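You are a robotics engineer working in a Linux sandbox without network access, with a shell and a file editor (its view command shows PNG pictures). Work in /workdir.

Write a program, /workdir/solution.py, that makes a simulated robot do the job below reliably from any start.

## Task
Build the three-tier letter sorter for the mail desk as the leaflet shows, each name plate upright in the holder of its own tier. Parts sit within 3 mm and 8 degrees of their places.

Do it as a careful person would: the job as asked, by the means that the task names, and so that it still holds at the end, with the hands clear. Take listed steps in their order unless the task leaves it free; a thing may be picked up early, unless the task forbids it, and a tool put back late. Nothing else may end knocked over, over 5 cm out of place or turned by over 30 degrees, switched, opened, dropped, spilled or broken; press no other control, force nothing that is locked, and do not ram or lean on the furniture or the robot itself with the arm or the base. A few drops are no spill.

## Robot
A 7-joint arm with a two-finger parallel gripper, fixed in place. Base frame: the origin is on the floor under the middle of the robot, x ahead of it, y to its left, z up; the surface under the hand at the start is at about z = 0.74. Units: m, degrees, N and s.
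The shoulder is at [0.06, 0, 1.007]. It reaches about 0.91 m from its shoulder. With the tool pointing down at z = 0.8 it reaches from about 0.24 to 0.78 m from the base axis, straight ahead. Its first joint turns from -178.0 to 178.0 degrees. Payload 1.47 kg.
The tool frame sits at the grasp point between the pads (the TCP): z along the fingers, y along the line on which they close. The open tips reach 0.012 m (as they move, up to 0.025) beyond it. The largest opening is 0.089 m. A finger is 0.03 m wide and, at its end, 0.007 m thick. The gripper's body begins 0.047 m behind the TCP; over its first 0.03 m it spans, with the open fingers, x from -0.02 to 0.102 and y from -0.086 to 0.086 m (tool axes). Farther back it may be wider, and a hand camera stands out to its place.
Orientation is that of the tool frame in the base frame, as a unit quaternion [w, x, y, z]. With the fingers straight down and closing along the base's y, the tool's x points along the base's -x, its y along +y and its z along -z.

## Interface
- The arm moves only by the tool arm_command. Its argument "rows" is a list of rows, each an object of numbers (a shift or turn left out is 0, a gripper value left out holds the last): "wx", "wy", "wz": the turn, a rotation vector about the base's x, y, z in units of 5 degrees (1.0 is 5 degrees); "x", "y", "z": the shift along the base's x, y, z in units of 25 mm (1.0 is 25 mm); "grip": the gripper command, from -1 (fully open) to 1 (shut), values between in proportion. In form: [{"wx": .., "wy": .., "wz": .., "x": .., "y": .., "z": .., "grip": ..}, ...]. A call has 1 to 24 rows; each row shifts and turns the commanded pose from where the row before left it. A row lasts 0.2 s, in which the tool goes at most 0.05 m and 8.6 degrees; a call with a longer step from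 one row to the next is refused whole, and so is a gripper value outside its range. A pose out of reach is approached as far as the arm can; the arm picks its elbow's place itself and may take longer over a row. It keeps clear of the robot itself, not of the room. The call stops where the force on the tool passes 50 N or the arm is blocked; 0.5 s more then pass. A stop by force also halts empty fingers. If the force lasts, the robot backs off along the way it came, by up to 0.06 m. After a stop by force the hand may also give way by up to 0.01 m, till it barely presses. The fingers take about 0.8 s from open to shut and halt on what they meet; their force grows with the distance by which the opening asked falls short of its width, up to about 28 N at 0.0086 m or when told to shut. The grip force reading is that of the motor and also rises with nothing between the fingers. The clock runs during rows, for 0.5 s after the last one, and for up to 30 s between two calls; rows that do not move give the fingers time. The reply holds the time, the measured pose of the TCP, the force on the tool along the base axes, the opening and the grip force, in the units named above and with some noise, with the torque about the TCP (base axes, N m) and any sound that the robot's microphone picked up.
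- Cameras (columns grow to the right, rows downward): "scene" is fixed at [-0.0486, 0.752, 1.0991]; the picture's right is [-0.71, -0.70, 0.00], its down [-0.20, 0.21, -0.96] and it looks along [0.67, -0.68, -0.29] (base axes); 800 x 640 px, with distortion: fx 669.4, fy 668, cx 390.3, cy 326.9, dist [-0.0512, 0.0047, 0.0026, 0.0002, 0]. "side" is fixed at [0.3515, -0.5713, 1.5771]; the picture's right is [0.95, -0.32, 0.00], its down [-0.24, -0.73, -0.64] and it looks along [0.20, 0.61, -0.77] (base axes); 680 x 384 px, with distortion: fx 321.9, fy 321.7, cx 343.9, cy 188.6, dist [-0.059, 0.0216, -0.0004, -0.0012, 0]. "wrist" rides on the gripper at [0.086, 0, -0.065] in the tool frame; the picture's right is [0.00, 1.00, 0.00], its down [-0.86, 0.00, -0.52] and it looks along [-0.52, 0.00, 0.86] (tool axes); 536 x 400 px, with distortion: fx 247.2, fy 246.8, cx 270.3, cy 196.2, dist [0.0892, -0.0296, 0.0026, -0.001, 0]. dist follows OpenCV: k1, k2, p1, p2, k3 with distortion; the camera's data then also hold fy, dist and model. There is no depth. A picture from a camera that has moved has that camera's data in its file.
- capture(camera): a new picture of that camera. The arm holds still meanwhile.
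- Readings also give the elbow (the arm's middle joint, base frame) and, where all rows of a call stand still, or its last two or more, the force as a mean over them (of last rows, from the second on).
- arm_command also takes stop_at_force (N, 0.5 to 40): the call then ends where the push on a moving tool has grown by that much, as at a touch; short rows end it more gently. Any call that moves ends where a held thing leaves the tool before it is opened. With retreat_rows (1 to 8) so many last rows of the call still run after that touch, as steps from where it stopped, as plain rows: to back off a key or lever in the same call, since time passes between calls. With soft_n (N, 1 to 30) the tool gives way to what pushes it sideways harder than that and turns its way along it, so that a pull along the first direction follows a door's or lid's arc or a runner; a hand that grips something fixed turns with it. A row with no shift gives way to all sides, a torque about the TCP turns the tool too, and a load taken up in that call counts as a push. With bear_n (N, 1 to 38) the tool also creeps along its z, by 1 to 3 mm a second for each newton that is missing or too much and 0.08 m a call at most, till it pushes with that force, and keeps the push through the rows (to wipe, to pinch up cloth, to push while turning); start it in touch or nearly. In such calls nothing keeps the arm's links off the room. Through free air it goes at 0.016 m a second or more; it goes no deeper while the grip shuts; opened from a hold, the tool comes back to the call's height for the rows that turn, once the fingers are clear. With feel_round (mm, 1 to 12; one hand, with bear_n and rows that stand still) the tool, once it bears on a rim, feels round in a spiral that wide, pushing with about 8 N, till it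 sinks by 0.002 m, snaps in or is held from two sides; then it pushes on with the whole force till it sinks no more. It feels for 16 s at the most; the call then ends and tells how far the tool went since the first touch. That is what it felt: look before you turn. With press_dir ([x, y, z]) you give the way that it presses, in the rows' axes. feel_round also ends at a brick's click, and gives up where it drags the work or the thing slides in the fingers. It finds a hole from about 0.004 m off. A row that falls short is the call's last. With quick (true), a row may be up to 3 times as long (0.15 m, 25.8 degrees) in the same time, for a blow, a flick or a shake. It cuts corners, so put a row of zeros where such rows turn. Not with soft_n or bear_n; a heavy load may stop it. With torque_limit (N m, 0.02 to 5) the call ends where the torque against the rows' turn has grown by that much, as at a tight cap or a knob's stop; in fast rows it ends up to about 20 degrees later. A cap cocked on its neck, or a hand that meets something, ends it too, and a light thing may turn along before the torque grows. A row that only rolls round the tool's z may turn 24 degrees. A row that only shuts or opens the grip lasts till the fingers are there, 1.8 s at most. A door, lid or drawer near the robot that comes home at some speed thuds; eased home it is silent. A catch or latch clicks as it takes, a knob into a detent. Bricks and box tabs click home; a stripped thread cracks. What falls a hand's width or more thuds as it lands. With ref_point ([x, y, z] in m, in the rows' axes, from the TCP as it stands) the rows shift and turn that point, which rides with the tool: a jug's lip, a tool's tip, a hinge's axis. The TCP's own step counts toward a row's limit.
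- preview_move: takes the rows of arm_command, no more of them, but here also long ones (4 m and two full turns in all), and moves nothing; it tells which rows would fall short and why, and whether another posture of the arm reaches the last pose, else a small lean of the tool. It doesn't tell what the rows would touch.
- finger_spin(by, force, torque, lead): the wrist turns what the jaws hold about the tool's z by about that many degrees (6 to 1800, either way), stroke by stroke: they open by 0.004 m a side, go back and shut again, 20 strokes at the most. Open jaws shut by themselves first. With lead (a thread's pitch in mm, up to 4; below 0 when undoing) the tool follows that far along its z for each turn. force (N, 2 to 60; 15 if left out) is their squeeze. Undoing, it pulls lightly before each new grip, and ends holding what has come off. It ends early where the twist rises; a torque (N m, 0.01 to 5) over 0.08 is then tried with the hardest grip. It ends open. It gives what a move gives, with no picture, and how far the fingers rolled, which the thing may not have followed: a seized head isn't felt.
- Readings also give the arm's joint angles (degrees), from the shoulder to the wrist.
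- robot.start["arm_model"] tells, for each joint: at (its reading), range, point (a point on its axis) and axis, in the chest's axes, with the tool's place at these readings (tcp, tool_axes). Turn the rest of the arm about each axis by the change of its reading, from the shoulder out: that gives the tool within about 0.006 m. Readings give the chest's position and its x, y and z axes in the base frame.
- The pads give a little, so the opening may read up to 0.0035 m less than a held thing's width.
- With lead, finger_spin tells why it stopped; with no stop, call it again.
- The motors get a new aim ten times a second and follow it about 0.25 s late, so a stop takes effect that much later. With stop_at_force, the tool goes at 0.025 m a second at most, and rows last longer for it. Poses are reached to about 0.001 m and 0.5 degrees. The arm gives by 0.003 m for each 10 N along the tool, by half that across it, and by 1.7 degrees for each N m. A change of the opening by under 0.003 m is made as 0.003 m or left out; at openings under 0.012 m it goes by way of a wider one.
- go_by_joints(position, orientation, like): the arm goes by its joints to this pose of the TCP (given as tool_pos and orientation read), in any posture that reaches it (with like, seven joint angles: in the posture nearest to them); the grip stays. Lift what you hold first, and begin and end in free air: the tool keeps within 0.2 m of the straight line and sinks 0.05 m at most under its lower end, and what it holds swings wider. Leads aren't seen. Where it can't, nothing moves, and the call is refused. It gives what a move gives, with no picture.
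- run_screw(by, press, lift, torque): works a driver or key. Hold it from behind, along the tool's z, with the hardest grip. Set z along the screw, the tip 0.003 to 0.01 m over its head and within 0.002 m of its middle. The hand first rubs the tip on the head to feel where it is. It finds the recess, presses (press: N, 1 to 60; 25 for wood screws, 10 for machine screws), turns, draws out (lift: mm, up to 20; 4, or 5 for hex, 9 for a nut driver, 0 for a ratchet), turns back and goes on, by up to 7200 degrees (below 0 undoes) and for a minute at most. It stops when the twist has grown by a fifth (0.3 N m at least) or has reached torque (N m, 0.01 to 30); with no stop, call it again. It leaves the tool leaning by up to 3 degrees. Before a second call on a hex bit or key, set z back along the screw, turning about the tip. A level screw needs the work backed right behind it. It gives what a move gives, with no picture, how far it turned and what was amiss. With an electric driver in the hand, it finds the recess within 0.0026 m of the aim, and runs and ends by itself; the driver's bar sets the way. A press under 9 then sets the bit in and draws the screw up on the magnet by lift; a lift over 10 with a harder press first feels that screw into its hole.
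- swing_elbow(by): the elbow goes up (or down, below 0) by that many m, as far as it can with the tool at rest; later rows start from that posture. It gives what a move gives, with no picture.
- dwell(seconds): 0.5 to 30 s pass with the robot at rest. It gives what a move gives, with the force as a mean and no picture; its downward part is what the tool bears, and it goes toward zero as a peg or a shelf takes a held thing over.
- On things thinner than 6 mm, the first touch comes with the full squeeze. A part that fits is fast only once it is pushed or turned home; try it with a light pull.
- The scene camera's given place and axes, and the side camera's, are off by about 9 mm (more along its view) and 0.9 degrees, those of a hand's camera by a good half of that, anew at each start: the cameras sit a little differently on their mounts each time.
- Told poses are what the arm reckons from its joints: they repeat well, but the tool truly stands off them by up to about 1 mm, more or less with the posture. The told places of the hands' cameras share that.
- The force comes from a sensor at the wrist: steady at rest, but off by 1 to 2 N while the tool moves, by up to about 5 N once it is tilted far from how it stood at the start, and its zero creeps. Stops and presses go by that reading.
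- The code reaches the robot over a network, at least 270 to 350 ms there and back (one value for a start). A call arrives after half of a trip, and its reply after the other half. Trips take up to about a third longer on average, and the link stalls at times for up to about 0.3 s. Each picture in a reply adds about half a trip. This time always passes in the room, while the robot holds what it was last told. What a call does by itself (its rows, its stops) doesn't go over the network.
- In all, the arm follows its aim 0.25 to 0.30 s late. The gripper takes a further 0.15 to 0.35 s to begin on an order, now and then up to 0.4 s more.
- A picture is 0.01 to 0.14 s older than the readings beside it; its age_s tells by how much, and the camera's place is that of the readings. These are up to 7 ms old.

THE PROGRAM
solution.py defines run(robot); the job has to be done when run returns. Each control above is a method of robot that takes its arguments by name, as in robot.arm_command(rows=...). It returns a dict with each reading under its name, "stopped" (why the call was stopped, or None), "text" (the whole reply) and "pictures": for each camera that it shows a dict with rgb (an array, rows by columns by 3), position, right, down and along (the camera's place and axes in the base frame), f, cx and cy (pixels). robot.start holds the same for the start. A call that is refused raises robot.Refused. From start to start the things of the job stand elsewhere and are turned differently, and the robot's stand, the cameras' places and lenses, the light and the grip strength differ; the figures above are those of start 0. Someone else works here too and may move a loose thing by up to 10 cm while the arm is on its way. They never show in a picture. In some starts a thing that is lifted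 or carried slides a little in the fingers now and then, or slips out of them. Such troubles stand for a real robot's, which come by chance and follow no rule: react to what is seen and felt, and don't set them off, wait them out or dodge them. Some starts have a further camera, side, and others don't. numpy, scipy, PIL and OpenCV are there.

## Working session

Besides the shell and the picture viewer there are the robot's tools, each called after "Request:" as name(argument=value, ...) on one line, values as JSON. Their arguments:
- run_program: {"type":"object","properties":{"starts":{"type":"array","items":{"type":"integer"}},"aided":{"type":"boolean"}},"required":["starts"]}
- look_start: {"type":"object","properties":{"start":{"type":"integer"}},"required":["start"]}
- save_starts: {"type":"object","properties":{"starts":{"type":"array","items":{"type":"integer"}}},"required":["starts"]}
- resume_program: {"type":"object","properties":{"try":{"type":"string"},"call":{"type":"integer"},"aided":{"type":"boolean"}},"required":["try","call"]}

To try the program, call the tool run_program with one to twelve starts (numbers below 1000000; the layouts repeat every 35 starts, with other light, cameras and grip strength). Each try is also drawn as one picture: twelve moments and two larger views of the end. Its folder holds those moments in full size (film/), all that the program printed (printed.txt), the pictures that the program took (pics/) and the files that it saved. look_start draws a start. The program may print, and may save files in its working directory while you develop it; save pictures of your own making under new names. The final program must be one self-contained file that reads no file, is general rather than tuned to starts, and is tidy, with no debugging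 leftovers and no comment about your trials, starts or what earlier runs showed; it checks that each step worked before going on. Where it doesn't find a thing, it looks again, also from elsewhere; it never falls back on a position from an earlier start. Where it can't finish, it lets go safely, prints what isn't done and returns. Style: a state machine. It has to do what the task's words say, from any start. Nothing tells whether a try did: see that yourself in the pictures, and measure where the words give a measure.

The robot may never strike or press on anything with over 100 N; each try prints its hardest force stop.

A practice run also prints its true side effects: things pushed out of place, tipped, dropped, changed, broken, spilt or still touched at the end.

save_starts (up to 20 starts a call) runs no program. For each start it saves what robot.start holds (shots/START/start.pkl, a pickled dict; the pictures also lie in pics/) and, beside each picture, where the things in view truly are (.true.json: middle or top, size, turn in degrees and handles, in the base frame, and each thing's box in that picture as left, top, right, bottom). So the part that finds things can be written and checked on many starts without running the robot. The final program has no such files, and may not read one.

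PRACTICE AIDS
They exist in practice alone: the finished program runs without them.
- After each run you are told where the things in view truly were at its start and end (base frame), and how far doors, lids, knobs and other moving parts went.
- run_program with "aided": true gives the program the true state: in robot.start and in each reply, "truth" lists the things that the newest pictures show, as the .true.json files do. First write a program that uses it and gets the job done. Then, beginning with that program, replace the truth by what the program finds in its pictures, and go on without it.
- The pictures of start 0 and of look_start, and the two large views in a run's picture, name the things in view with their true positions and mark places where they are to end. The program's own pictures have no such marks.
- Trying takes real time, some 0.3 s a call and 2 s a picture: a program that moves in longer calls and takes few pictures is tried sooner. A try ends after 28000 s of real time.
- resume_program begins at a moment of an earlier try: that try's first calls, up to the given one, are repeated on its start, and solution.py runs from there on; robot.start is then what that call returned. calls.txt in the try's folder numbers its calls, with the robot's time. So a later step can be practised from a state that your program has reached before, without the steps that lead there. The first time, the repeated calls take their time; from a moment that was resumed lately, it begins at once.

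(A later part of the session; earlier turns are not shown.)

View /workdir/runs/043_start207/film.png

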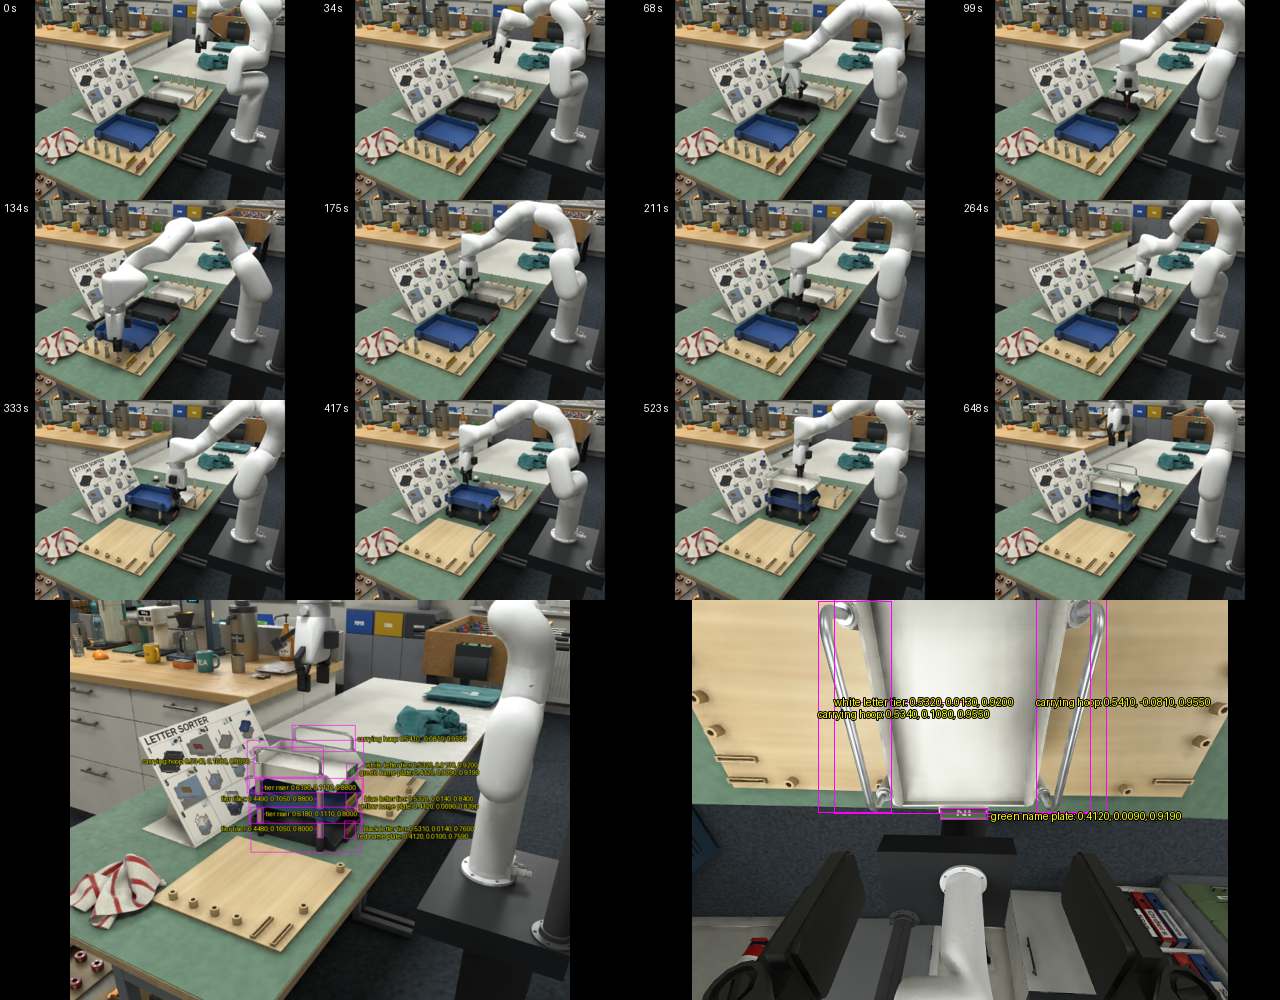

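Request:
run_program(starts=[212,213,214,215,216,217,218,219,220,221,222,223])

```text
start 212: the program ran to its end; ended at 627 s after 263 calls; force stops 0; side effects: none; picture: runs/044_start212/film.png
truly, at the start (base frame, m): black letter tier middle [0.474, 0.168, 0.76], turned -87.0 degrees; blue letter tier middle [0.477, 0.414, 0.768], turned -90.0 degrees; tier riser middle [0.405, 0.588, 0.786], turned -90.0 degrees; tier riser middle [0.46, 0.588, 0.786], turned -90.0 degrees; tier riser middle [0.515, 0.588, 0.786], turned -90.0 degrees; tier riser middle [0.57, 0.588, 0.786], turned -90.0 degrees; carrying hoop middle [0.308, 0.41, 0.781], turned 0.0 degrees; red name plate middle [0.308, 0.578, 0.763], turned -90.0 degrees; yellow name plate middle [0.353, 0.578, 0.763], turned -90.0 degrees; white letter tier middle [0.477, -0.074, 0.768], turned -90.0 degrees; tier riser middle [0.405, -0.248, 0.786], turned -90.0 degrees; tier riser middle [0.46, -0.248, 0.786], turned -90.0 degrees; tier riser middle [0.515, -0.248, 0.786], turned -90.0 degrees; tier riser middle [0.57, -0.248, 0.786], turned -90.0 degrees; carrying hoop middle [0.308, -0.07, 0.781], turned 0.0 degrees; green name plate middle [0.325, -0.238, 0.763], turned -90.0 degrees
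truly, at the end (base frame, m): black letter tier middle [0.474, 0.167, 0.76], turned -87.0 degrees; blue letter tier middle [0.475, 0.168, 0.84], turned -87.0 degrees; tier riser middle [0.559, 0.267, 0.8], turned -87.0 degrees; tier riser middle [0.57, 0.079, 0.8], turned -117.0 degrees; tier riser middle [0.389, 0.256, 0.8], turned -27.0 degrees; tier riser middle [0.401, 0.069, 0.8], turned -56.0 degrees; carrying hoop middle [0.487, 0.074, 0.955], turned -86.0 degrees; red name plate middle [0.355, 0.161, 0.759], turned -87.0 degrees; yellow name plate middle [0.356, 0.161, 0.839], turned -87.0 degrees; white letter tier middle [0.476, 0.168, 0.92], turned -87.0 degrees; tier riser middle [0.56, 0.267, 0.88], turned -27.0 degrees; tier riser middle [0.571, 0.079, 0.88], turned -56.0 degrees; tier riser middle [0.39, 0.257, 0.88], turned -26.0 degrees; tier riser middle [0.402, 0.069, 0.88], turned -56.0 degrees; carrying hoop middle [0.476, 0.262, 0.955], turned 94.0 degrees; green name plate middle [0.356, 0.16, 0.919], turned 94.0 degrees
The letter sorter is built.

start 213: the program ran to its end; ended at 854 s after 335 calls; force stops 0; side effects: none; picture: runs/044_start213/film.png
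truly, at the start (base frame, m): black letter tier middle [0.518, 0.057, 0.76], turned -90.0 degrees; blue letter tier middle [0.527, 0.314, 0.768], turned -90.0 degrees; tier riser middle [0.455, 0.488, 0.786], turned -90.0 degrees; tier riser middle [0.51, 0.488, 0.786], turned -90.0 degrees; tier riser middle [0.565, 0.488, 0.786], turned -90.0 degrees; tier riser middle [0.62, 0.488, 0.786], turned -90.0 degrees; carrying hoop middle [0.358, 0.31, 0.781], turned 0.0 degrees; red name plate middle [0.358, 0.478, 0.763], turned -90.0 degrees; yellow name plate middle [0.403, 0.478, 0.763], turned -90.0 degrees; white letter tier middle [0.527, -0.174, 0.768], turned -90.0 degrees; tier riser middle [0.455, -0.348, 0.786], turned -90.0 degrees; tier riser middle [0.51, -0.348, 0.786], turned -90.0 degrees; tier riser middle [0.565, -0.348, 0.786], turned -90.0 degrees; tier riser middle [0.62, -0.348, 0.786], turned -90.0 degrees; carrying hoop middle [0.358, -0.17, 0.781], turned 0.0 degrees; green name plate middle [0.375, -0.338, 0.763], turned -90.0 degrees
truly, at the end (base frame, m): black letter tier middle [0.518, 0.056, 0.76], turned -89.0 degrees; blue letter tier middle [0.518, 0.056, 0.84], turned -89.0 degrees; tier riser middle [0.606, 0.152, 0.8], turned -89.0 degrees; tier riser middle [0.61, -0.036, 0.8], turned -152.0 degrees; tier riser middle [0.436, 0.149, 0.8], turned 60.0 degrees; tier riser middle [0.44, -0.039, 0.8], turned 178.0 degrees; carrying hoop middle [0.525, -0.038, 0.955], turned -89.0 degrees; red name plate middle [0.398, 0.054, 0.759], turned -89.0 degrees; yellow name plate middle [0.398, 0.054, 0.839], turned -89.0 degrees; white letter tier middle [0.519, 0.056, 0.92], turned -89.0 degrees; tier riser middle [0.607, 0.151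, 0.88], turned -58.0 degrees; tier riser middle [0.611, -0.037, 0.88], turned -59.0 degrees; tier riser middle [0.437, 0.148, 0.88], turned -29.0 degrees; tier riser middle [0.441, -0.04, 0.88], turned -59.0 degrees; carrying hoop middle [0.522, 0.15, 0.955], turned 91.0 degrees; green name plate middle [0.399, 0.054, 0.919], turned 91.0 degrees
Setback: the riser has slipped out of the fingers.
Setback: the riser has slipped out of the fingers.
Setback: the riser lay too close to something to be gripped.
Setback: the riser has to be taken afresh.
The letter sorter is built.

start 214: the program ran to its end; ended at 760 s after 292 calls; force stops 0; side effects: none; picture: runs/044_start214/film.png
truly, at the start (base frame, m): black letter tier middle [0.502, 0.004, 0.76], turned -90.0 degrees; blue letter tier middle [0.477, 0.264, 0.768], turned -90.0 degrees; tier riser middle [0.405, 0.438, 0.786], turned -90.0 degrees; tier riser middle [0.46, 0.438, 0.786], turned -90.0 degrees; tier riser middle [0.515, 0.438, 0.786], turned -90.0 degrees; tier riser middle [0.57, 0.438, 0.786], turned -90.0 degrees; carrying hoop middle [0.308, 0.26, 0.781], turned 0.0 degrees; red name plate middle [0.308, 0.428, 0.763], turned -90.0 degrees; yellow name plate middle [0.353, 0.428, 0.763], turned -90.0 degrees; white letter tier middle [0.463, -0.253, 0.768], turned 179.0 degrees; tier riser middle [0.415, -0.412, 0.786], turned -86.0 degrees; tier riser middle [0.47, -0.408, 0.786], turned -86.0 degrees; tier riser middle [0.524, -0.404, 0.786], turned -86.0 degrees; tier riser middle [0.579, -0.4, 0.786], turned -86.0 degrees; carrying hoop middle [0.305, -0.241, 0.781], turned 4.0 degrees; green name plate middle [0.334, -0.407, 0.763], turned -86.0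 degrees
truly, at the end (base frame, m): black letter tier middle [0.503, 0.004, 0.76], turned -90.0 degrees; blue letter tier middle [0.504, 0.004, 0.84], turned -90.0 degrees; tier riser middle [0.594, 0.098, 0.8], turned -90.0 degrees; tier riser middle [0.594, -0.09, 0.8], turned 179.0 degrees; tier riser middle [0.424, 0.098, 0.8], turned -90.0 degrees; tier riser middle [0.424, -0.09, 0.8], turned -121.0 degrees; carrying hoop middle [0.51, -0.09, 0.955], turned -90.0 degrees; red name plate middle [0.383, 0.004, 0.759], turned -90.0 degrees; yellow name plate middle [0.384, 0.004, 0.839], turned -90.0 degrees; white letter tier middle [0.505, 0.004, 0.92], turned -90.0 degrees; tier riser middle [0.595, 0.098, 0.88], turned -86.0 degrees; tier riser middle [0.595, -0.09, 0.88], turned 5.0 degrees; tier riser middle [0.425, 0.098, 0.88], turned 34.0 degrees; tier riser middle [0.425, -0.09, 0.88], turned -56.0 degrees; carrying hoop middle [0.51, 0.098, 0.955], turned 90.0 degrees; green name plate middle [0.385, 0.004, 0.919], turned 90.0 degrees
Setback: the white tier is not where it was.
The letter sorter is built.

start 215: the program ran to its end; ended at 625 s after 254 calls; force stops 0; side effects: none; picture: runs/044_start215/film.png
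truly, at the start (base frame, m): black letter tier middle [0.5, 0.009, 0.76], turned -93.0 degrees; blue letter tier middle [0.477, 0.264, 0.768], turned -90.0 degrees; tier riser middle [0.405, 0.438, 0.786], turned -90.0 degrees; tier riser middle [0.46, 0.438, 0.786], turned -90.0 degrees; tier riser middle [0.515, 0.438, 0.786], turned -90.0 degrees; tier riser middle [0.57, 0.438, 0.786], turned -90.0 degrees; carrying hoop middle [0.308, 0.26, 0.781], turned 0.0 degrees; red name plate middle [0.308, 0.428, 0.763], turned -90.0 degrees; yellow name plate middle [0.353, 0.428, 0.763], turned -90.0 degrees; white letter tier middle [0.48, -0.228, 0.768], turned -90.0 degrees; tier riser middle [0.408, -0.402, 0.786], turned -90.0 degrees; tier riser middle [0.463, -0.402, 0.786], turned -90.0 degrees; tier riser middle [0.518, -0.402, 0.786], turned -90.0 degrees; tier riser middle [0.573, -0.402, 0.786], turned -90.0 degrees; carrying hoop middle [0.311, -0.225, 0.781], turned 0.0 degrees; green name plate middle [0.328, -0.392, 0.763], turned -90.0 degrees
truly, at the end (base frame, m): black letter tier middle [0.5, 0.009, 0.76], turned -93.0 degrees; blue letter tier middle [0.501, 0.008, 0.84], turned -93.0 degrees; tier riser middle [0.596, 0.098, 0.8], turned -63.0 degrees; tier riser middle [0.586, -0.09, 0.8], turned -153.0 degrees; tier riser middle [0.426, 0.107, 0.8], turned -94.0 degrees; tier riser middle [0.416, -0.081, 0.8], turned -123.0 degrees; carrying hoop middle [0.503, -0.086, 0.955], turned -93.0 degrees; red name plate middle [0.381, 0.015, 0.759], turned -93.0 degrees; yellow name plate middle [0.381, 0.014, 0.839], turned -93.0 degrees; white letter tier middle [0.502, 0.008, 0.92], turned -93.0 degrees; tier riser middle [0.596, 0.097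, 0.88], turned -63.0 degrees; tier riser middle [0.587, -0.09, 0.88], turned -63.0 degrees; tier riser middle [0.427, 0.106, 0.88], turned -33.0 degrees; tier riser middle [0.417, -0.082, 0.88], turned -63.0 degrees; carrying hoop middle [0.512, 0.102, 0.955], turned 87.0 degrees; green name plate middle [0.382, 0.013, 0.919], turned 87.0 degrees
The letter sorter is built.

start 216: the program ran to its end; ended at 832 s after 321 calls; force stops 0; side effects: none; picture: runs/044_start216/film.png
truly, at the start (base frame, m): black letter tier middle [0.47, 0.12, 0.76], turned -90.0 degrees; blue letter tier middle [0.484, 0.345, 0.768], turned 93.0 degrees; tier riser middle [0.405, 0.538, 0.786], turned -90.0 degrees; tier riser middle [0.46, 0.538, 0.786], turned -90.0 degrees; tier riser middle [0.515, 0.538, 0.786], turned -90.0 degrees; tier riser middle [0.57, 0.538, 0.786], turned -90.0 degrees; carrying hoop middle [0.308, 0.36, 0.781], turned 0.0 degrees; red name plate middle [0.308, 0.528, 0.763], turned -90.0 degrees; yellow name plate middle [0.353, 0.528, 0.763], turned -90.0 degrees; white letter tier middle [0.477, -0.125, 0.768], turned -89.0 degrees; tier riser middle [0.408, -0.3, 0.786], turned -89.0 degrees; tier riser middle [0.463, -0.299, 0.786], turned -89.0 degrees; tier riser middle [0.518, -0.298, 0.786], turned -89.0 degrees; tier riser middle [0.573, -0.297, 0.786], turned -89.0 degrees; carrying hoop middle [0.308, -0.124, 0.781], turned 1.0 degrees; green name plate middle [0.327, -0.292, 0.763], turned -89.0 degrees
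truly, at the end (base frame, m): black letter tier middle [0.47, 0.12, 0.76], turned -90.0 degrees; blue letter tier middle [0.471, 0.121, 0.84], turned -90.0 degrees; tier riser middle [0.561, 0.214, 0.8], turned -91.0 degrees; tier riser middle [0.56, 0.026, 0.8], turned -93.0 degrees; tier riser middle [0.391, 0.215, 0.8], turned -32.0 degrees; tier riser middle [0.39, 0.027, 0.8], turned -91.0 degrees; carrying hoop middle [0.477, 0.026, 0.955], turned -90.0 degrees; red name plate middle [0.35, 0.121, 0.759], turned -90.0 degrees; yellow name plate middle [0.351, 0.122, 0.839], turned -90.0 degrees; white letter tier middle [0.472, 0.121, 0.92], turned -90.0 degrees; tier riser middle [0.562, 0.214, 0.88], turned -30.0 degrees; tier riser middle [0.561, 0.026, 0.88], turned -59.0 degrees; tier riser middle [0.392, 0.215, 0.88], turned -29.0 degrees; tier riser middle [0.391, 0.027, 0.88], turned 64.0 degrees; carrying hoop middle [0.478, 0.215, 0.955], turned 90.0 degrees; green name plate middle [0.352, 0.121, 0.919], turned 90.0 degrees
Setback: the riser has slipped out of the fingers.
Setback: the riser has slipped out of the fingers.
Setback: the riser has to be taken afresh.
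The letter sorter is built.

start 217: the program ran to its end; ended at 1134 s after 375 calls; force stops 0; side effects: sorter riser7 on the floor; picture: runs/044_start217/film.png
truly, at the start (base frame, m): black letter tier middle [0.483, 0.075, 0.76], turned -88.0 degrees; blue letter tier middle [0.527, 0.314, 0.768], turned -90.0 degrees; tier riser middle [0.455, 0.488, 0.786], turned -90.0 degrees; tier riser middle [0.51, 0.488, 0.786], turned -90.0 degrees; tier riser middle [0.565, 0.488, 0.786], turned -90.0 degrees; tier riser middle [0.62, 0.488, 0.786], turned -90.0 degrees; carrying hoop middle [0.358, 0.31, 0.781], turned 0.0 degrees; red name plate middle [0.358, 0.478, 0.763], turned -90.0 degrees; yellow name plate middle [0.403, 0.478, 0.763], turned -90.0 degrees; white letter tier middle [0.529, -0.17, 0.768], turned -93.0 degrees; tier riser middle [0.448, -0.341, 0.786], turned -93.0 degrees; tier riser middle [0.503, -0.343, 0.786], turned -93.0 degrees; tier riser middle [0.558, -0.346, 0.786], turned -93.0 degrees; tier riser middle [0.613, -0.349, 0.786], turned -93.0 degrees; carrying hoop middle [0.36, -0.158, 0.781], turned -3.0 degrees; green name plate middle [0.369, -0.327, 0.763], turned -93.0 degrees
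truly, at the end (base frame, m): black letter tier middle [0.483, 0.074, 0.76], turned -88.0 degrees; blue letter tier middle [0.483, 0.075, 0.84], turned -88.0 degrees; tier riser middle [0.57, 0.172, 0.8], turned -89.0 degrees; tier riser middle [0.577, -0.016, 0.8], turned -122.0 degrees; tier riser middle [0.4, 0.166, 0.8], turned -58.0 degrees; tier riser middle [0.406, -0.022, 0.8], turned -178.0 degrees; carrying hoop middle [0.358, 0.31, 0.781], turned 0.0 degrees; red name plate middle [0.363, 0.07, 0.759], turned -88.0 degrees; yellow name plate middle [0.362, 0.07, 0.839], turned -88.0 degrees; white letter tier middle [0.528, -0.17, 0.768], turned -93.0 degrees; tier riser middle [0.57, 0.172, 0.88], turned -31.0 degrees; tier riser middle [0.577, -0.016, 0.88], turned -60.0 degrees; tier riser middle [0.4, 0.166, 0.88], turned -30.0 degrees; tier riser middle [0.286, -0.109, 0.008], turned 165.0 degrees; carrying hoop middle [0.36, -0.158, 0.781], turned -3.0 degrees; green name plate middle [0.368, -0.326, 0.763], turned -93.0 degrees
Setback: the riser has slipped out of the fingers.
Setback: the riser has to be taken afresh.
Setback: the riser is not seen to be in its seat.
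Setback: the riser was not found again.
Setback: no riser is known.
Stopped: no riser was found. Not done: riser onto the blue tier; white tier onto the blue tier; green plate onto the white tier; hoop onto the white tier; hoop onto the white tier.

start 218: the program ran to its end; ended at 732 s after 287 calls; force stops 0; side effects: none; picture: runs/044_start218/film.png
truly, at the start (base frame, m): black letter tier middle [0.472, 0.009, 0.76], turned -83.0 degrees; blue letter tier middle [0.527, 0.264, 0.768], turned -90.0 degrees; tier riser middle [0.455, 0.438, 0.786], turned -90.0 degrees; tier riser middle [0.51, 0.438, 0.786], turned -90.0 degrees; tier riser middle [0.565, 0.438, 0.786], turned -90.0 degrees; tier riser middle [0.62, 0.438, 0.786], turned -90.0 degrees; carrying hoop middle [0.358, 0.26, 0.781], turned 0.0 degrees; red name plate middle [0.358, 0.428, 0.763], turned -90.0 degrees; yellow name plate middle [0.403, 0.428, 0.763], turned -90.0 degrees; white letter tier middle [0.532, -0.236, 0.768], turned -89.0 degrees; tier riser middle [0.462, -0.411, 0.786], turned -89.0 degrees; tier riser middle [0.517, -0.41, 0.786], turned -89.0 degrees; tier riser middle [0.572, -0.409, 0.786], turned -89.0 degrees; tier riser middle [0.627, -0.408, 0.786], turned -89.0 degrees; carrying hoop middle [0.363, -0.234, 0.781], turned 1.0 degrees; green name plate middle [0.382, -0.402, 0.763], turned -89.0 degrees
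truly, at the end (base frame, m): black letter tier middle [0.472, 0.008, 0.76], turned -83.0 degrees; blue letter tier middle [0.473, 0.008, 0.84], turned -83.0 degrees; tier riser middle [0.55, 0.112, 0.8], turned -114.0 degrees; tier riser middle [0.573, -0.074, 0.8], turned -143.0 degrees; tier riser middle [0.382, 0.092, 0.8], turned -115.0 degrees; tier riser middle [0.404, -0.095, 0.8], turned -87.0 degrees; carrying hoop middle [0.49, -0.085, 0.955], turned -83.0 degrees; red name plate middle [0.353, -0.006, 0.759], turned 97.0 degrees; yellow name plate middle [0.353, -0.007, 0.839], turned 97.0 degrees; white letter tier middle [0.473, 0.008, 0.92], turned -83.0 degrees; tier riser middle [0.551, 0.112, 0.88], turned -52.0 degrees; tier riser middle [0.574, -0.074, 0.88], turned -82.0 degrees; tier riser middle [0.382, 0.092, 0.88], turned -52.0 degrees; tier riser middle [0.405, -0.095, 0.88], turned -83.0 degrees; carrying hoop middle [0.467, 0.102, 0.955], turned 97.0 degrees; green name plate middle [0.354, -0.007, 0.919], turned -83.0 degrees
Setback: the white tier is not where it was.
The letter sorter is built.

start 219: the program ran to its end; ended at 809 s after 310 calls; force stops 0; side effects: none; picture: runs/044_start219/film.png
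truly, at the start (base frame, m): black letter tier middle [0.47, 0.12, 0.76], turned -90.0 degrees; blue letter tier middle [0.475, 0.353, 0.768], turned -89.0 degrees; tier riser middle [0.401, 0.526, 0.786], turned -89.0 degrees; tier riser middle [0.456, 0.526, 0.786], turned -89.0 degrees; tier riser middle [0.511, 0.527, 0.786], turned -89.0 degrees; tier riser middle [0.566, 0.528, 0.786], turned -89.0 degrees; carrying hoop middle [0.306, 0.347, 0.781], turned 1.0 degrees; red name plate middle [0.305, 0.515, 0.763], turned -89.0 degrees; yellow name plate middle [0.35, 0.515, 0.763], turned -89.0 degrees; white letter tier middle [0.47, -0.115, 0.768], turned -87.0 degrees; tier riser middle [0.407, -0.292, 0.786], turned -87.0 degrees; tier riser middle [0.462, -0.289, 0.786], turned -87.0 degrees; tier riser middle [0.517, -0.287, 0.786], turned -87.0 degrees; tier riser middle [0.572, -0.284, 0.786], turned -87.0 degrees; carrying hoop middle [0.301, -0.119, 0.781], turned 3.0 degrees; green name plate middle [0.327, -0.286, 0.763], turned -87.0 degrees
truly, at the end (base frame, m): black letter tier middle [0.47, 0.12, 0.76], turned -90.0 degrees; blue letter tier middle [0.471, 0.12, 0.84], turned -90.0 degrees; tier riser middle [0.561, 0.214, 0.8], turned -90.0 degrees; tier riser middle [0.56, 0.026, 0.8], turned -90.0 degrees; tier riser middle [0.391, 0.215, 0.8], turned -29.0 degrees; tier riser middle [0.39, 0.026, 0.8], turned -89.0 degrees; carrying hoop middle [0.477, 0.026, 0.955], turned -90.0 degrees; red name plate middle [0.351, 0.121, 0.759], turned -90.0 degrees; yellow name plate middle [0.35, 0.121, 0.839], turned -90.0 degrees; white letter tier middle [0.472, 0.12, 0.92], turned -90.0 degrees; tier riser middle [0.562, 0.214, 0.88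], turned -27.0 degrees; tier riser middle [0.561, 0.026, 0.88], turned -57.0 degrees; tier riser middle [0.392, 0.214, 0.88], turned -27.0 degrees; tier riser middle [0.391, 0.026, 0.88], turned -57.0 degrees; carrying hoop middle [0.478, 0.214, 0.955], turned 90.0 degrees; green name plate middle [0.352, 0.12, 0.919], turned 90.0 degrees
Setback: the blue tier is not where it was.
Setback: the white tier has slipped out of the fingers.
The letter sorter is built.

start 220: the program ran to its end; ended at 686 s after 280 calls; force stops 0; side effects: none; picture: runs/044_start220/film.png
truly, at the start (base frame, m): black letter tier middle [0.444, -0.022, 0.76], turned -91.0 degrees; blue letter tier middle [0.477, 0.214, 0.768], turned -90.0 degrees; tier riser middle [0.405, 0.388, 0.786], turned -90.0 degrees; tier riser middle [0.46, 0.388, 0.786], turned -90.0 degrees; tier riser middle [0.515, 0.388, 0.786], turned -90.0 degrees; tier riser middle [0.57, 0.388, 0.786], turned -90.0 degrees; carrying hoop middle [0.308, 0.21, 0.781], turned 0.0 degrees; red name plate middle [0.308, 0.378, 0.763], turned -90.0 degrees; yellow name plate middle [0.353, 0.378, 0.763], turned -90.0 degrees; white letter tier middle [0.478, -0.267, 0.768], turned -89.0 degrees; tier riser middle [0.409, -0.442, 0.786], turned -89.0 degrees; tier riser middle [0.464, -0.441, 0.786], turned -89.0 degrees; tier riser middle [0.519, -0.441, 0.786], turned -89.0 degrees; tier riser middle [0.574, -0.44, 0.786], turned -89.0 degrees; carrying hoop middle [0.309, -0.266, 0.781], turned 1.0 degrees; green name plate middle [0.328, -0.434, 0.763], turned -89.0 degrees
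truly, at the end (base frame, m): black letter tier middle [0.445, -0.024, 0.76], turned -91.0 degrees; blue letter tier middle [0.446, -0.024, 0.84], turned -91.0 degrees; tier riser middle [0.537, 0.069, 0.8], turned -122.0 degrees; tier riser middle [0.535, -0.119, 0.8], turned -122.0 degrees; tier riser middle [0.367, 0.071, 0.8], turned -123.0 degrees; tier riser middle [0.365, -0.117, 0.8], turned -151.0 degrees; carrying hoop middle [0.454, 0.07, 0.955], turned -91.0 degrees; red name plate middle [0.325, -0.022, 0.759], turned 89.0 degrees; yellow name plate middle [0.327, -0.023, 0.839], turned 89.0 degrees; white letter tier middle [0.447, -0.024, 0.92], turned -91.0 degrees; tier riser middle [0.538, 0.069, 0.88], turned -59.0 degrees; tier riser middle [0.536, -0.119, 0.88], turned -59.0 degrees; tier riser middle [0.368, 0.071, 0.88], turned -59.0 degrees; tier riser middle [0.366, -0.117, 0.88], turned -89.0 degrees; carrying hoop middle [0.452, -0.119, 0.955], turned 89.0 degrees; green name plate middle [0.328, -0.023, 0.919], turned -91.0 degrees
Setback: the red plate has slipped out of the fingers.
The letter sorter is built.

start 221: the program ran to its end; ended at 660 s after 269 calls; force stops 0; side effects: none; picture: runs/044_start221/film.png
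truly, at the start (base frame, m): black letter tier middle [0.497, 0.161, 0.76], turned -82.0 degrees; blue letter tier middle [0.527, 0.414, 0.768], turned -90.0 degrees; tier riser middle [0.455, 0.588, 0.786], turned -90.0 degrees; tier riser middle [0.51, 0.588, 0.786], turned -90.0 degrees; tier riser middle [0.565, 0.588, 0.786], turned -90.0 degrees; tier riser middle [0.62, 0.588, 0.786], turned -90.0 degrees; carrying hoop middle [0.358, 0.41, 0.781], turned 0.0 degrees; red name plate middle [0.358, 0.578, 0.763], turned -90.0 degrees; yellow name plate middle [0.403, 0.578, 0.763], turned -90.0 degrees; white letter tier middle [0.521, -0.086, 0.768], turned -90.0 degrees; tier riser middle [0.451, -0.26, 0.786], turned -90.0 degrees; tier riser middle [0.506, -0.26, 0.786], turned -90.0 degrees; tier riser middle [0.561, -0.26, 0.786], turned -90.0 degrees; tier riser middle [0.616, -0.259, 0.786], turned -90.0 degrees; carrying hoop middle [0.352, -0.083, 0.781], turned 0.0 degrees; green name plate middle [0.371, -0.251, 0.763], turned -90.0 degrees
truly, at the end (base frame, m): black letter tier middle [0.496, 0.161, 0.76], turned -83.0 degrees; blue letter tier middle [0.497, 0.161, 0.84], turned -83.0 degrees; tier riser middle [0.574, 0.265, 0.8], turned -83.0 degrees; tier riser middle [0.598, 0.079, 0.8], turned -53.0 degrees; tier riser middle [0.405, 0.244, 0.8], turned -143.0 degrees; tier riser middle [0.429, 0.057, 0.8], turned -83.0 degrees; carrying hoop middle [0.515, 0.068, 0.955], turned -82.0 degrees; red name plate middle [0.377, 0.146, 0.759], turned -83.0 degrees; yellow name plate middle [0.378, 0.146, 0.839], turned -82.0 degrees; white letter tier middle [0.498, 0.161, 0.92], turned -83.0 degrees; tier riser middle [0.575, 0.266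, 0.88], turned -23.0 degrees; tier riser middle [0.599, 0.079, 0.88], turned -52.0 degrees; tier riser middle [0.406, 0.244, 0.88], turned -22.0 degrees; tier riser middle [0.43, 0.057, 0.88], turned -53.0 degrees; carrying hoop middle [0.491, 0.254, 0.955], turned 98.0 degrees; green name plate middle [0.379, 0.145, 0.919], turned 97.0 degrees
The letter sorter is built.

start 222: the program ran to its end; ended at 716 s after 282 calls; force stops 0; side effects: none; picture: runs/044_start222/film.png
truly, at the start (base frame, m): black letter tier middle [0.482, 0.015, 0.76], turned -92.0 degrees; blue letter tier middle [0.477, 0.264, 0.768], turned -90.0 degrees; tier riser middle [0.405, 0.438, 0.786], turned -90.0 degrees; tier riser middle [0.46, 0.438, 0.786], turned -90.0 degrees; tier riser middle [0.515, 0.438, 0.786], turned -90.0 degrees; tier riser middle [0.57, 0.438, 0.786], turned -90.0 degrees; carrying hoop middle [0.308, 0.26, 0.781], turned 0.0 degrees; red name plate middle [0.308, 0.428, 0.763], turned -90.0 degrees; yellow name plate middle [0.353, 0.428, 0.763], turned -90.0 degrees; white letter tier middle [0.481, -0.23, 0.768], turned -92.0 degrees; tier riser middle [0.403, -0.401, 0.786], turned -92.0 degrees; tier riser middle [0.458, -0.403, 0.786], turned -92.0 degrees; tier riser middle [0.513, -0.405, 0.786], turned -92.0 degrees; tier riser middle [0.568, -0.407, 0.786], turned -92.0 degrees; carrying hoop middle [0.313, -0.22, 0.781], turned -2.0 degrees; green name plate middle [0.324, -0.388, 0.763], turned -92.0 degrees
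truly, at the end (base frame, m): black letter tier middle [0.483, 0.014, 0.76], turned -92.0 degrees; blue letter tier middle [0.484, 0.014, 0.84], turned -92.0 degrees; tier riser middle [0.577, 0.105, 0.8], turned -63.0 degrees; tier riser middle [0.57, -0.083, 0.8], turned -152.0 degrees; tier riser middle [0.407, 0.111, 0.8], turned -92.0 degrees; tier riser middle [0.4, -0.077, 0.8], turned -123.0 degrees; carrying hoop middle [0.486, -0.081, 0.955], turned -92.0 degrees; red name plate middle [0.363, 0.019, 0.759], turned -92.0 degrees; yellow name plate middle [0.365, 0.019, 0.839], turned -92.0 degrees; white letter tier middle [0.485, 0.014, 0.92], turned -92.0 degrees; tier riser middle [0.578, 0.105, 0.88], turned -64.0 degrees; tier riser middle [0.571, -0.083, 0.88], turned -64.0 degrees; tier riser middle [0.408, 0.111, 0.88], turned -33.0 degrees; tier riser middle [0.401, -0.077, 0.88], turned -64.0 degrees; carrying hoop middle [0.494, 0.107, 0.955], turned 88.0 degrees; green name plate middle [0.364, 0.018, 0.919], turned 87.0 degrees
The letter sorter is built.

start 223: the program ran to its end; ended at 723 s after 277 calls; force stops 0; side effects: none; picture: runs/044_start223/film.png
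truly, at the start (base frame, m): black letter tier middle [0.351, 0.177, 0.76], turned 93.0 degrees; blue letter tier middle [0.427, 0.414, 0.768], turned -90.0 degrees; tier riser middle [0.355, 0.588, 0.786], turned -90.0 degrees; tier riser middle [0.41, 0.588, 0.786], turned -90.0 degrees; tier riser middle [0.465, 0.588, 0.786], turned -90.0 degrees; tier riser middle [0.52, 0.588, 0.786], turned -90.0 degrees; carrying hoop middle [0.258, 0.41, 0.781], turned 0.0 degrees; red name plate middle [0.258, 0.578, 0.763], turned -90.0 degrees; yellow name plate middle [0.303, 0.578, 0.763], turned -90.0 degrees; white letter tier middle [0.405, -0.074, 0.768], turned 2.0 degrees; tier riser middle [0.355, -0.248, 0.786], turned -90.0 degrees; tier riser middle [0.41, -0.248, 0.786], turned -90.0 degrees; tier riser middle [0.465, -0.248, 0.786], turned -90.0 degrees; tier riser middle [0.52, -0.248, 0.786], turned -90.0 degrees; carrying hoop middle [0.258, -0.07, 0.781], turned 0.0 degrees; green name plate middle [0.275, -0.238, 0.763], turned -90.0 degrees
truly, at the end (base frame, m): black letter tier middle [0.351, 0.177, 0.76], turned 93.0 degrees; blue letter tier middle [0.351, 0.178, 0.84], turned 93.0 degrees; tier riser middle [0.267, 0.078, 0.8], turned -89.0 degrees; tier riser middle [0.256, 0.266, 0.8], turned -27.0 degrees; tier riser middle [0.436, 0.088, 0.8], turned -147.0 degrees; tier riser middle [0.425, 0.276, 0.8], turned -57.0 degrees; carrying hoop middle [0.352, 0.084, 0.955], turned -87.0 degrees; red name plate middle [0.47, 0.184, 0.759], turned -87.0 degrees; yellow name plate middle [0.471, 0.185, 0.839], turned -87.0 degrees; white letter tier middle [0.352, 0.178, 0.92], turned 93.0 degrees; tier riser middle [0.268, 0.078, 0.88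], turned -27.0 degrees; tier riser middle [0.256, 0.267, 0.88], turned 4.0 degrees; tier riser middle [0.437, 0.089, 0.88], turned -56.0 degrees; tier riser middle [0.426, 0.276, 0.88], turned -26.0 degrees; carrying hoop middle [0.341, 0.271, 0.955], turned 93.0 degrees; green name plate middle [0.472, 0.184, 0.919], turned 93.0 degrees
The letter sorter is built.
```

View /workdir/runs/044_start217/film.png

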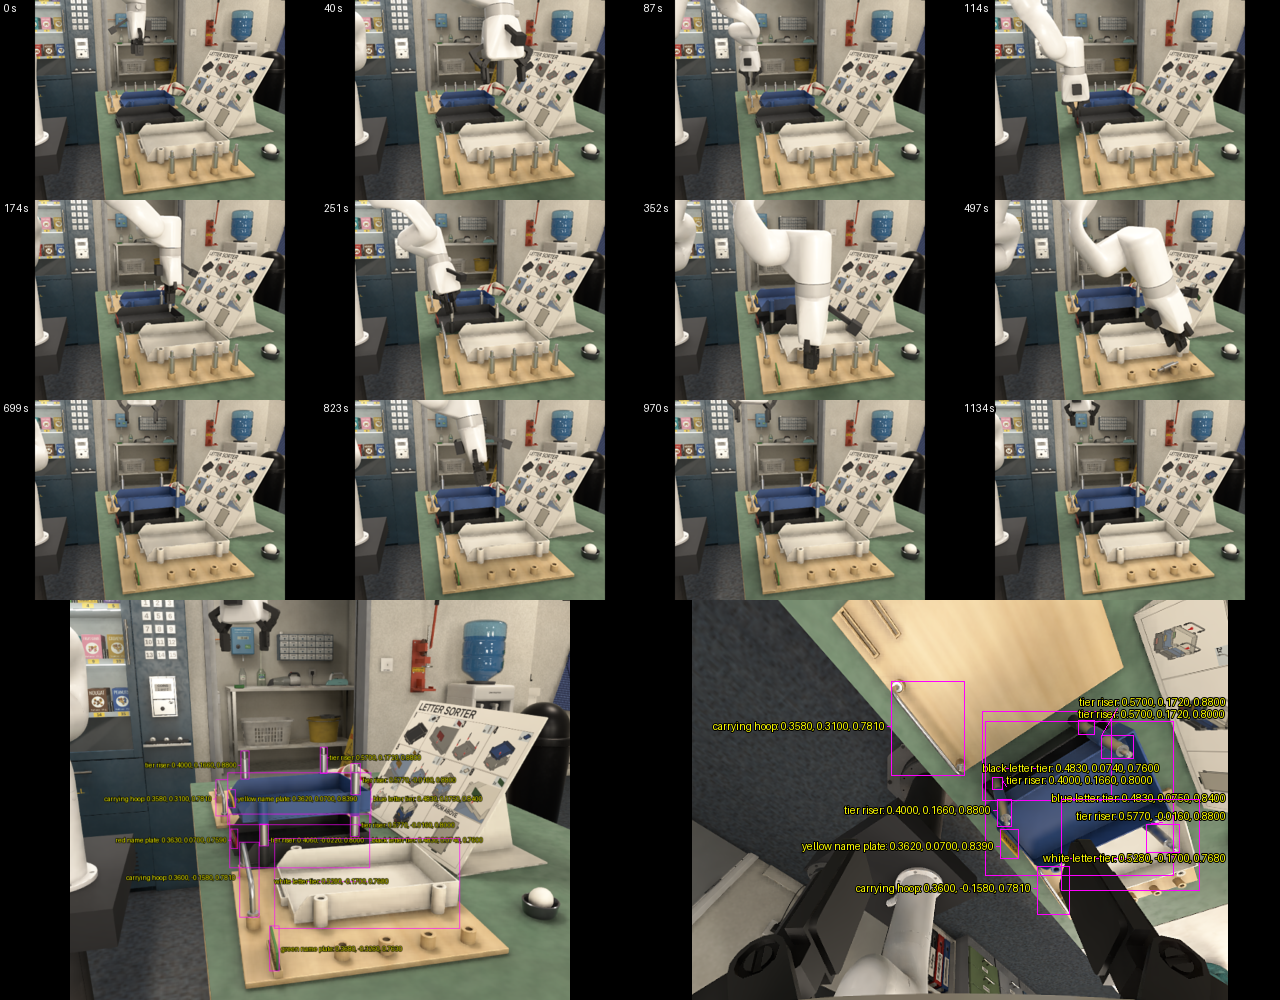

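```bash
cd /workdir && sed -n 165,300p runs/044_start217/calls.txt | cut -c1-160
```

```text
165 423.9 s arm_command
166 425.6 s arm_command
167 430.6 s arm_command
168 431.1 s capture
169 433.1 s arm_command
170 436.0 s arm_command
171 441.7 s arm_command
172 443.1 s arm_command
173 446.1 s arm_command
174 447.6 s arm_command
175 449.4 s arm_command
176 449.7 s capture
177 455.6 s arm_command
178 455.9 s capture
179 459.1 s arm_command
180 460.9 s arm_command
181 462.7 s arm_command
182 464.7 s arm_command
183 466.4 s arm_command
184 468.2 s arm_command
185 474.1 s arm_command
186 474.5 s capture
187 479.8 s arm_command
188 480.1 s capture
189 485.5 s arm_command
190 485.9 s capture
191 497.3 s arm_command
192 503.1 s arm_command
193 505.5 s arm_command
194 507.0 s arm_command
195 508.7 s arm_command
196 510.4 s arm_command
197 516.8 s arm_command
198 519.3 s arm_command
199 522.4 s arm_command
200 523.5 s arm_command
201 525.1 s arm_command
202 526.8 s arm_command
203 528.7 s dwell
204 532.2 s arm_command
205 532.6 s capture
206 537.8 s arm_command
207 538.3 s capture
208 543.6 s arm_command
209 544.0 s capture
210 556.9 s arm_command
211 562.6 s arm_command
212 565.7 s arm_command
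213 567.0 s arm_command
214 568.8 s arm_command
215 570.5 s arm_command
216 576.3 s arm_command
217 576.7 s capture
218 578.3 s arm_command
219 581.4 s arm_command
220 582.8 s arm_command
221 584.1 s arm_command
222 585.5 s arm_command
223 591.2 s arm_command
224 592.3 s arm_command
225 593.8 s arm_command
226 598.3 s arm_command
227 601.4 s arm_command
228 603.1 s arm_command
229 604.8 s arm_command
230 605.3 s capture
231 611.6 s arm_command
232 612.0 s capture
233 617.2 s arm_command
234 617.7 s capture
235 622.8 s arm_command
236 623.3 s capture
237 634.4 s arm_command
238 638.4 s go_by_joints
239 640.8 s arm_command
240 641.2 s capture
241 645.7 s arm_command
242 646.2 s capture
243 649.7 s arm_command
244 650.1 s capture
245 664.0 s arm_command
246 666.2 s arm_command
247 666.7 s capture
248 671.9 s arm_command
249 672.3 s capture
250 677.5 s arm_command
251 677.9 s capture
252 692.8 s arm_command
253 696.0 s arm_command
254 696.4 s capture
255 699.2 s arm_command
256 702.3 s go_by_joints
257 704.9 s arm_command
258 705.3 s capture
259 710.5 s arm_command
260 710.9 s capture
261 724.7 s arm_command
262 727.9 s arm_command
263 728.2 s capture
264 733.4 s arm_command
265 733.8 s capture
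266 739.1 s arm_command
267 739.5 s capture
268 754.5 s arm_command
269 757.9 s arm_command
270 758.3 s capture
271 763.7 s arm_command
272 764.1 s capture
273 769.3 s arm_command
274 769.6 s capture
275 780.7 s arm_command
276 785.5 s go_by_joints
277 788.1 s arm_command
278 788.5 s capture
279 793.7 s arm_command
280 794.1 s capture
281 799.3 s arm_command
282 799.7 s capture
283 810.2 s arm_command
284 815.0 s go_by_joints
285 817.6 s arm_command
286 818.0 s capture
287 823.1 s arm_command
288 823.5 s capture
289 828.8 s arm_command
290 829.1 s capture
291 842.9 s arm_command
292 846.2 s arm_command
293 846.6 s capture
294 851.8 s arm_command
295 852.1 s capture
296 857.6 s arm_command
297 858.0 s capture
298 873.1 s arm_command
299 876.2 s arm_command
300 876.6 s capture
```

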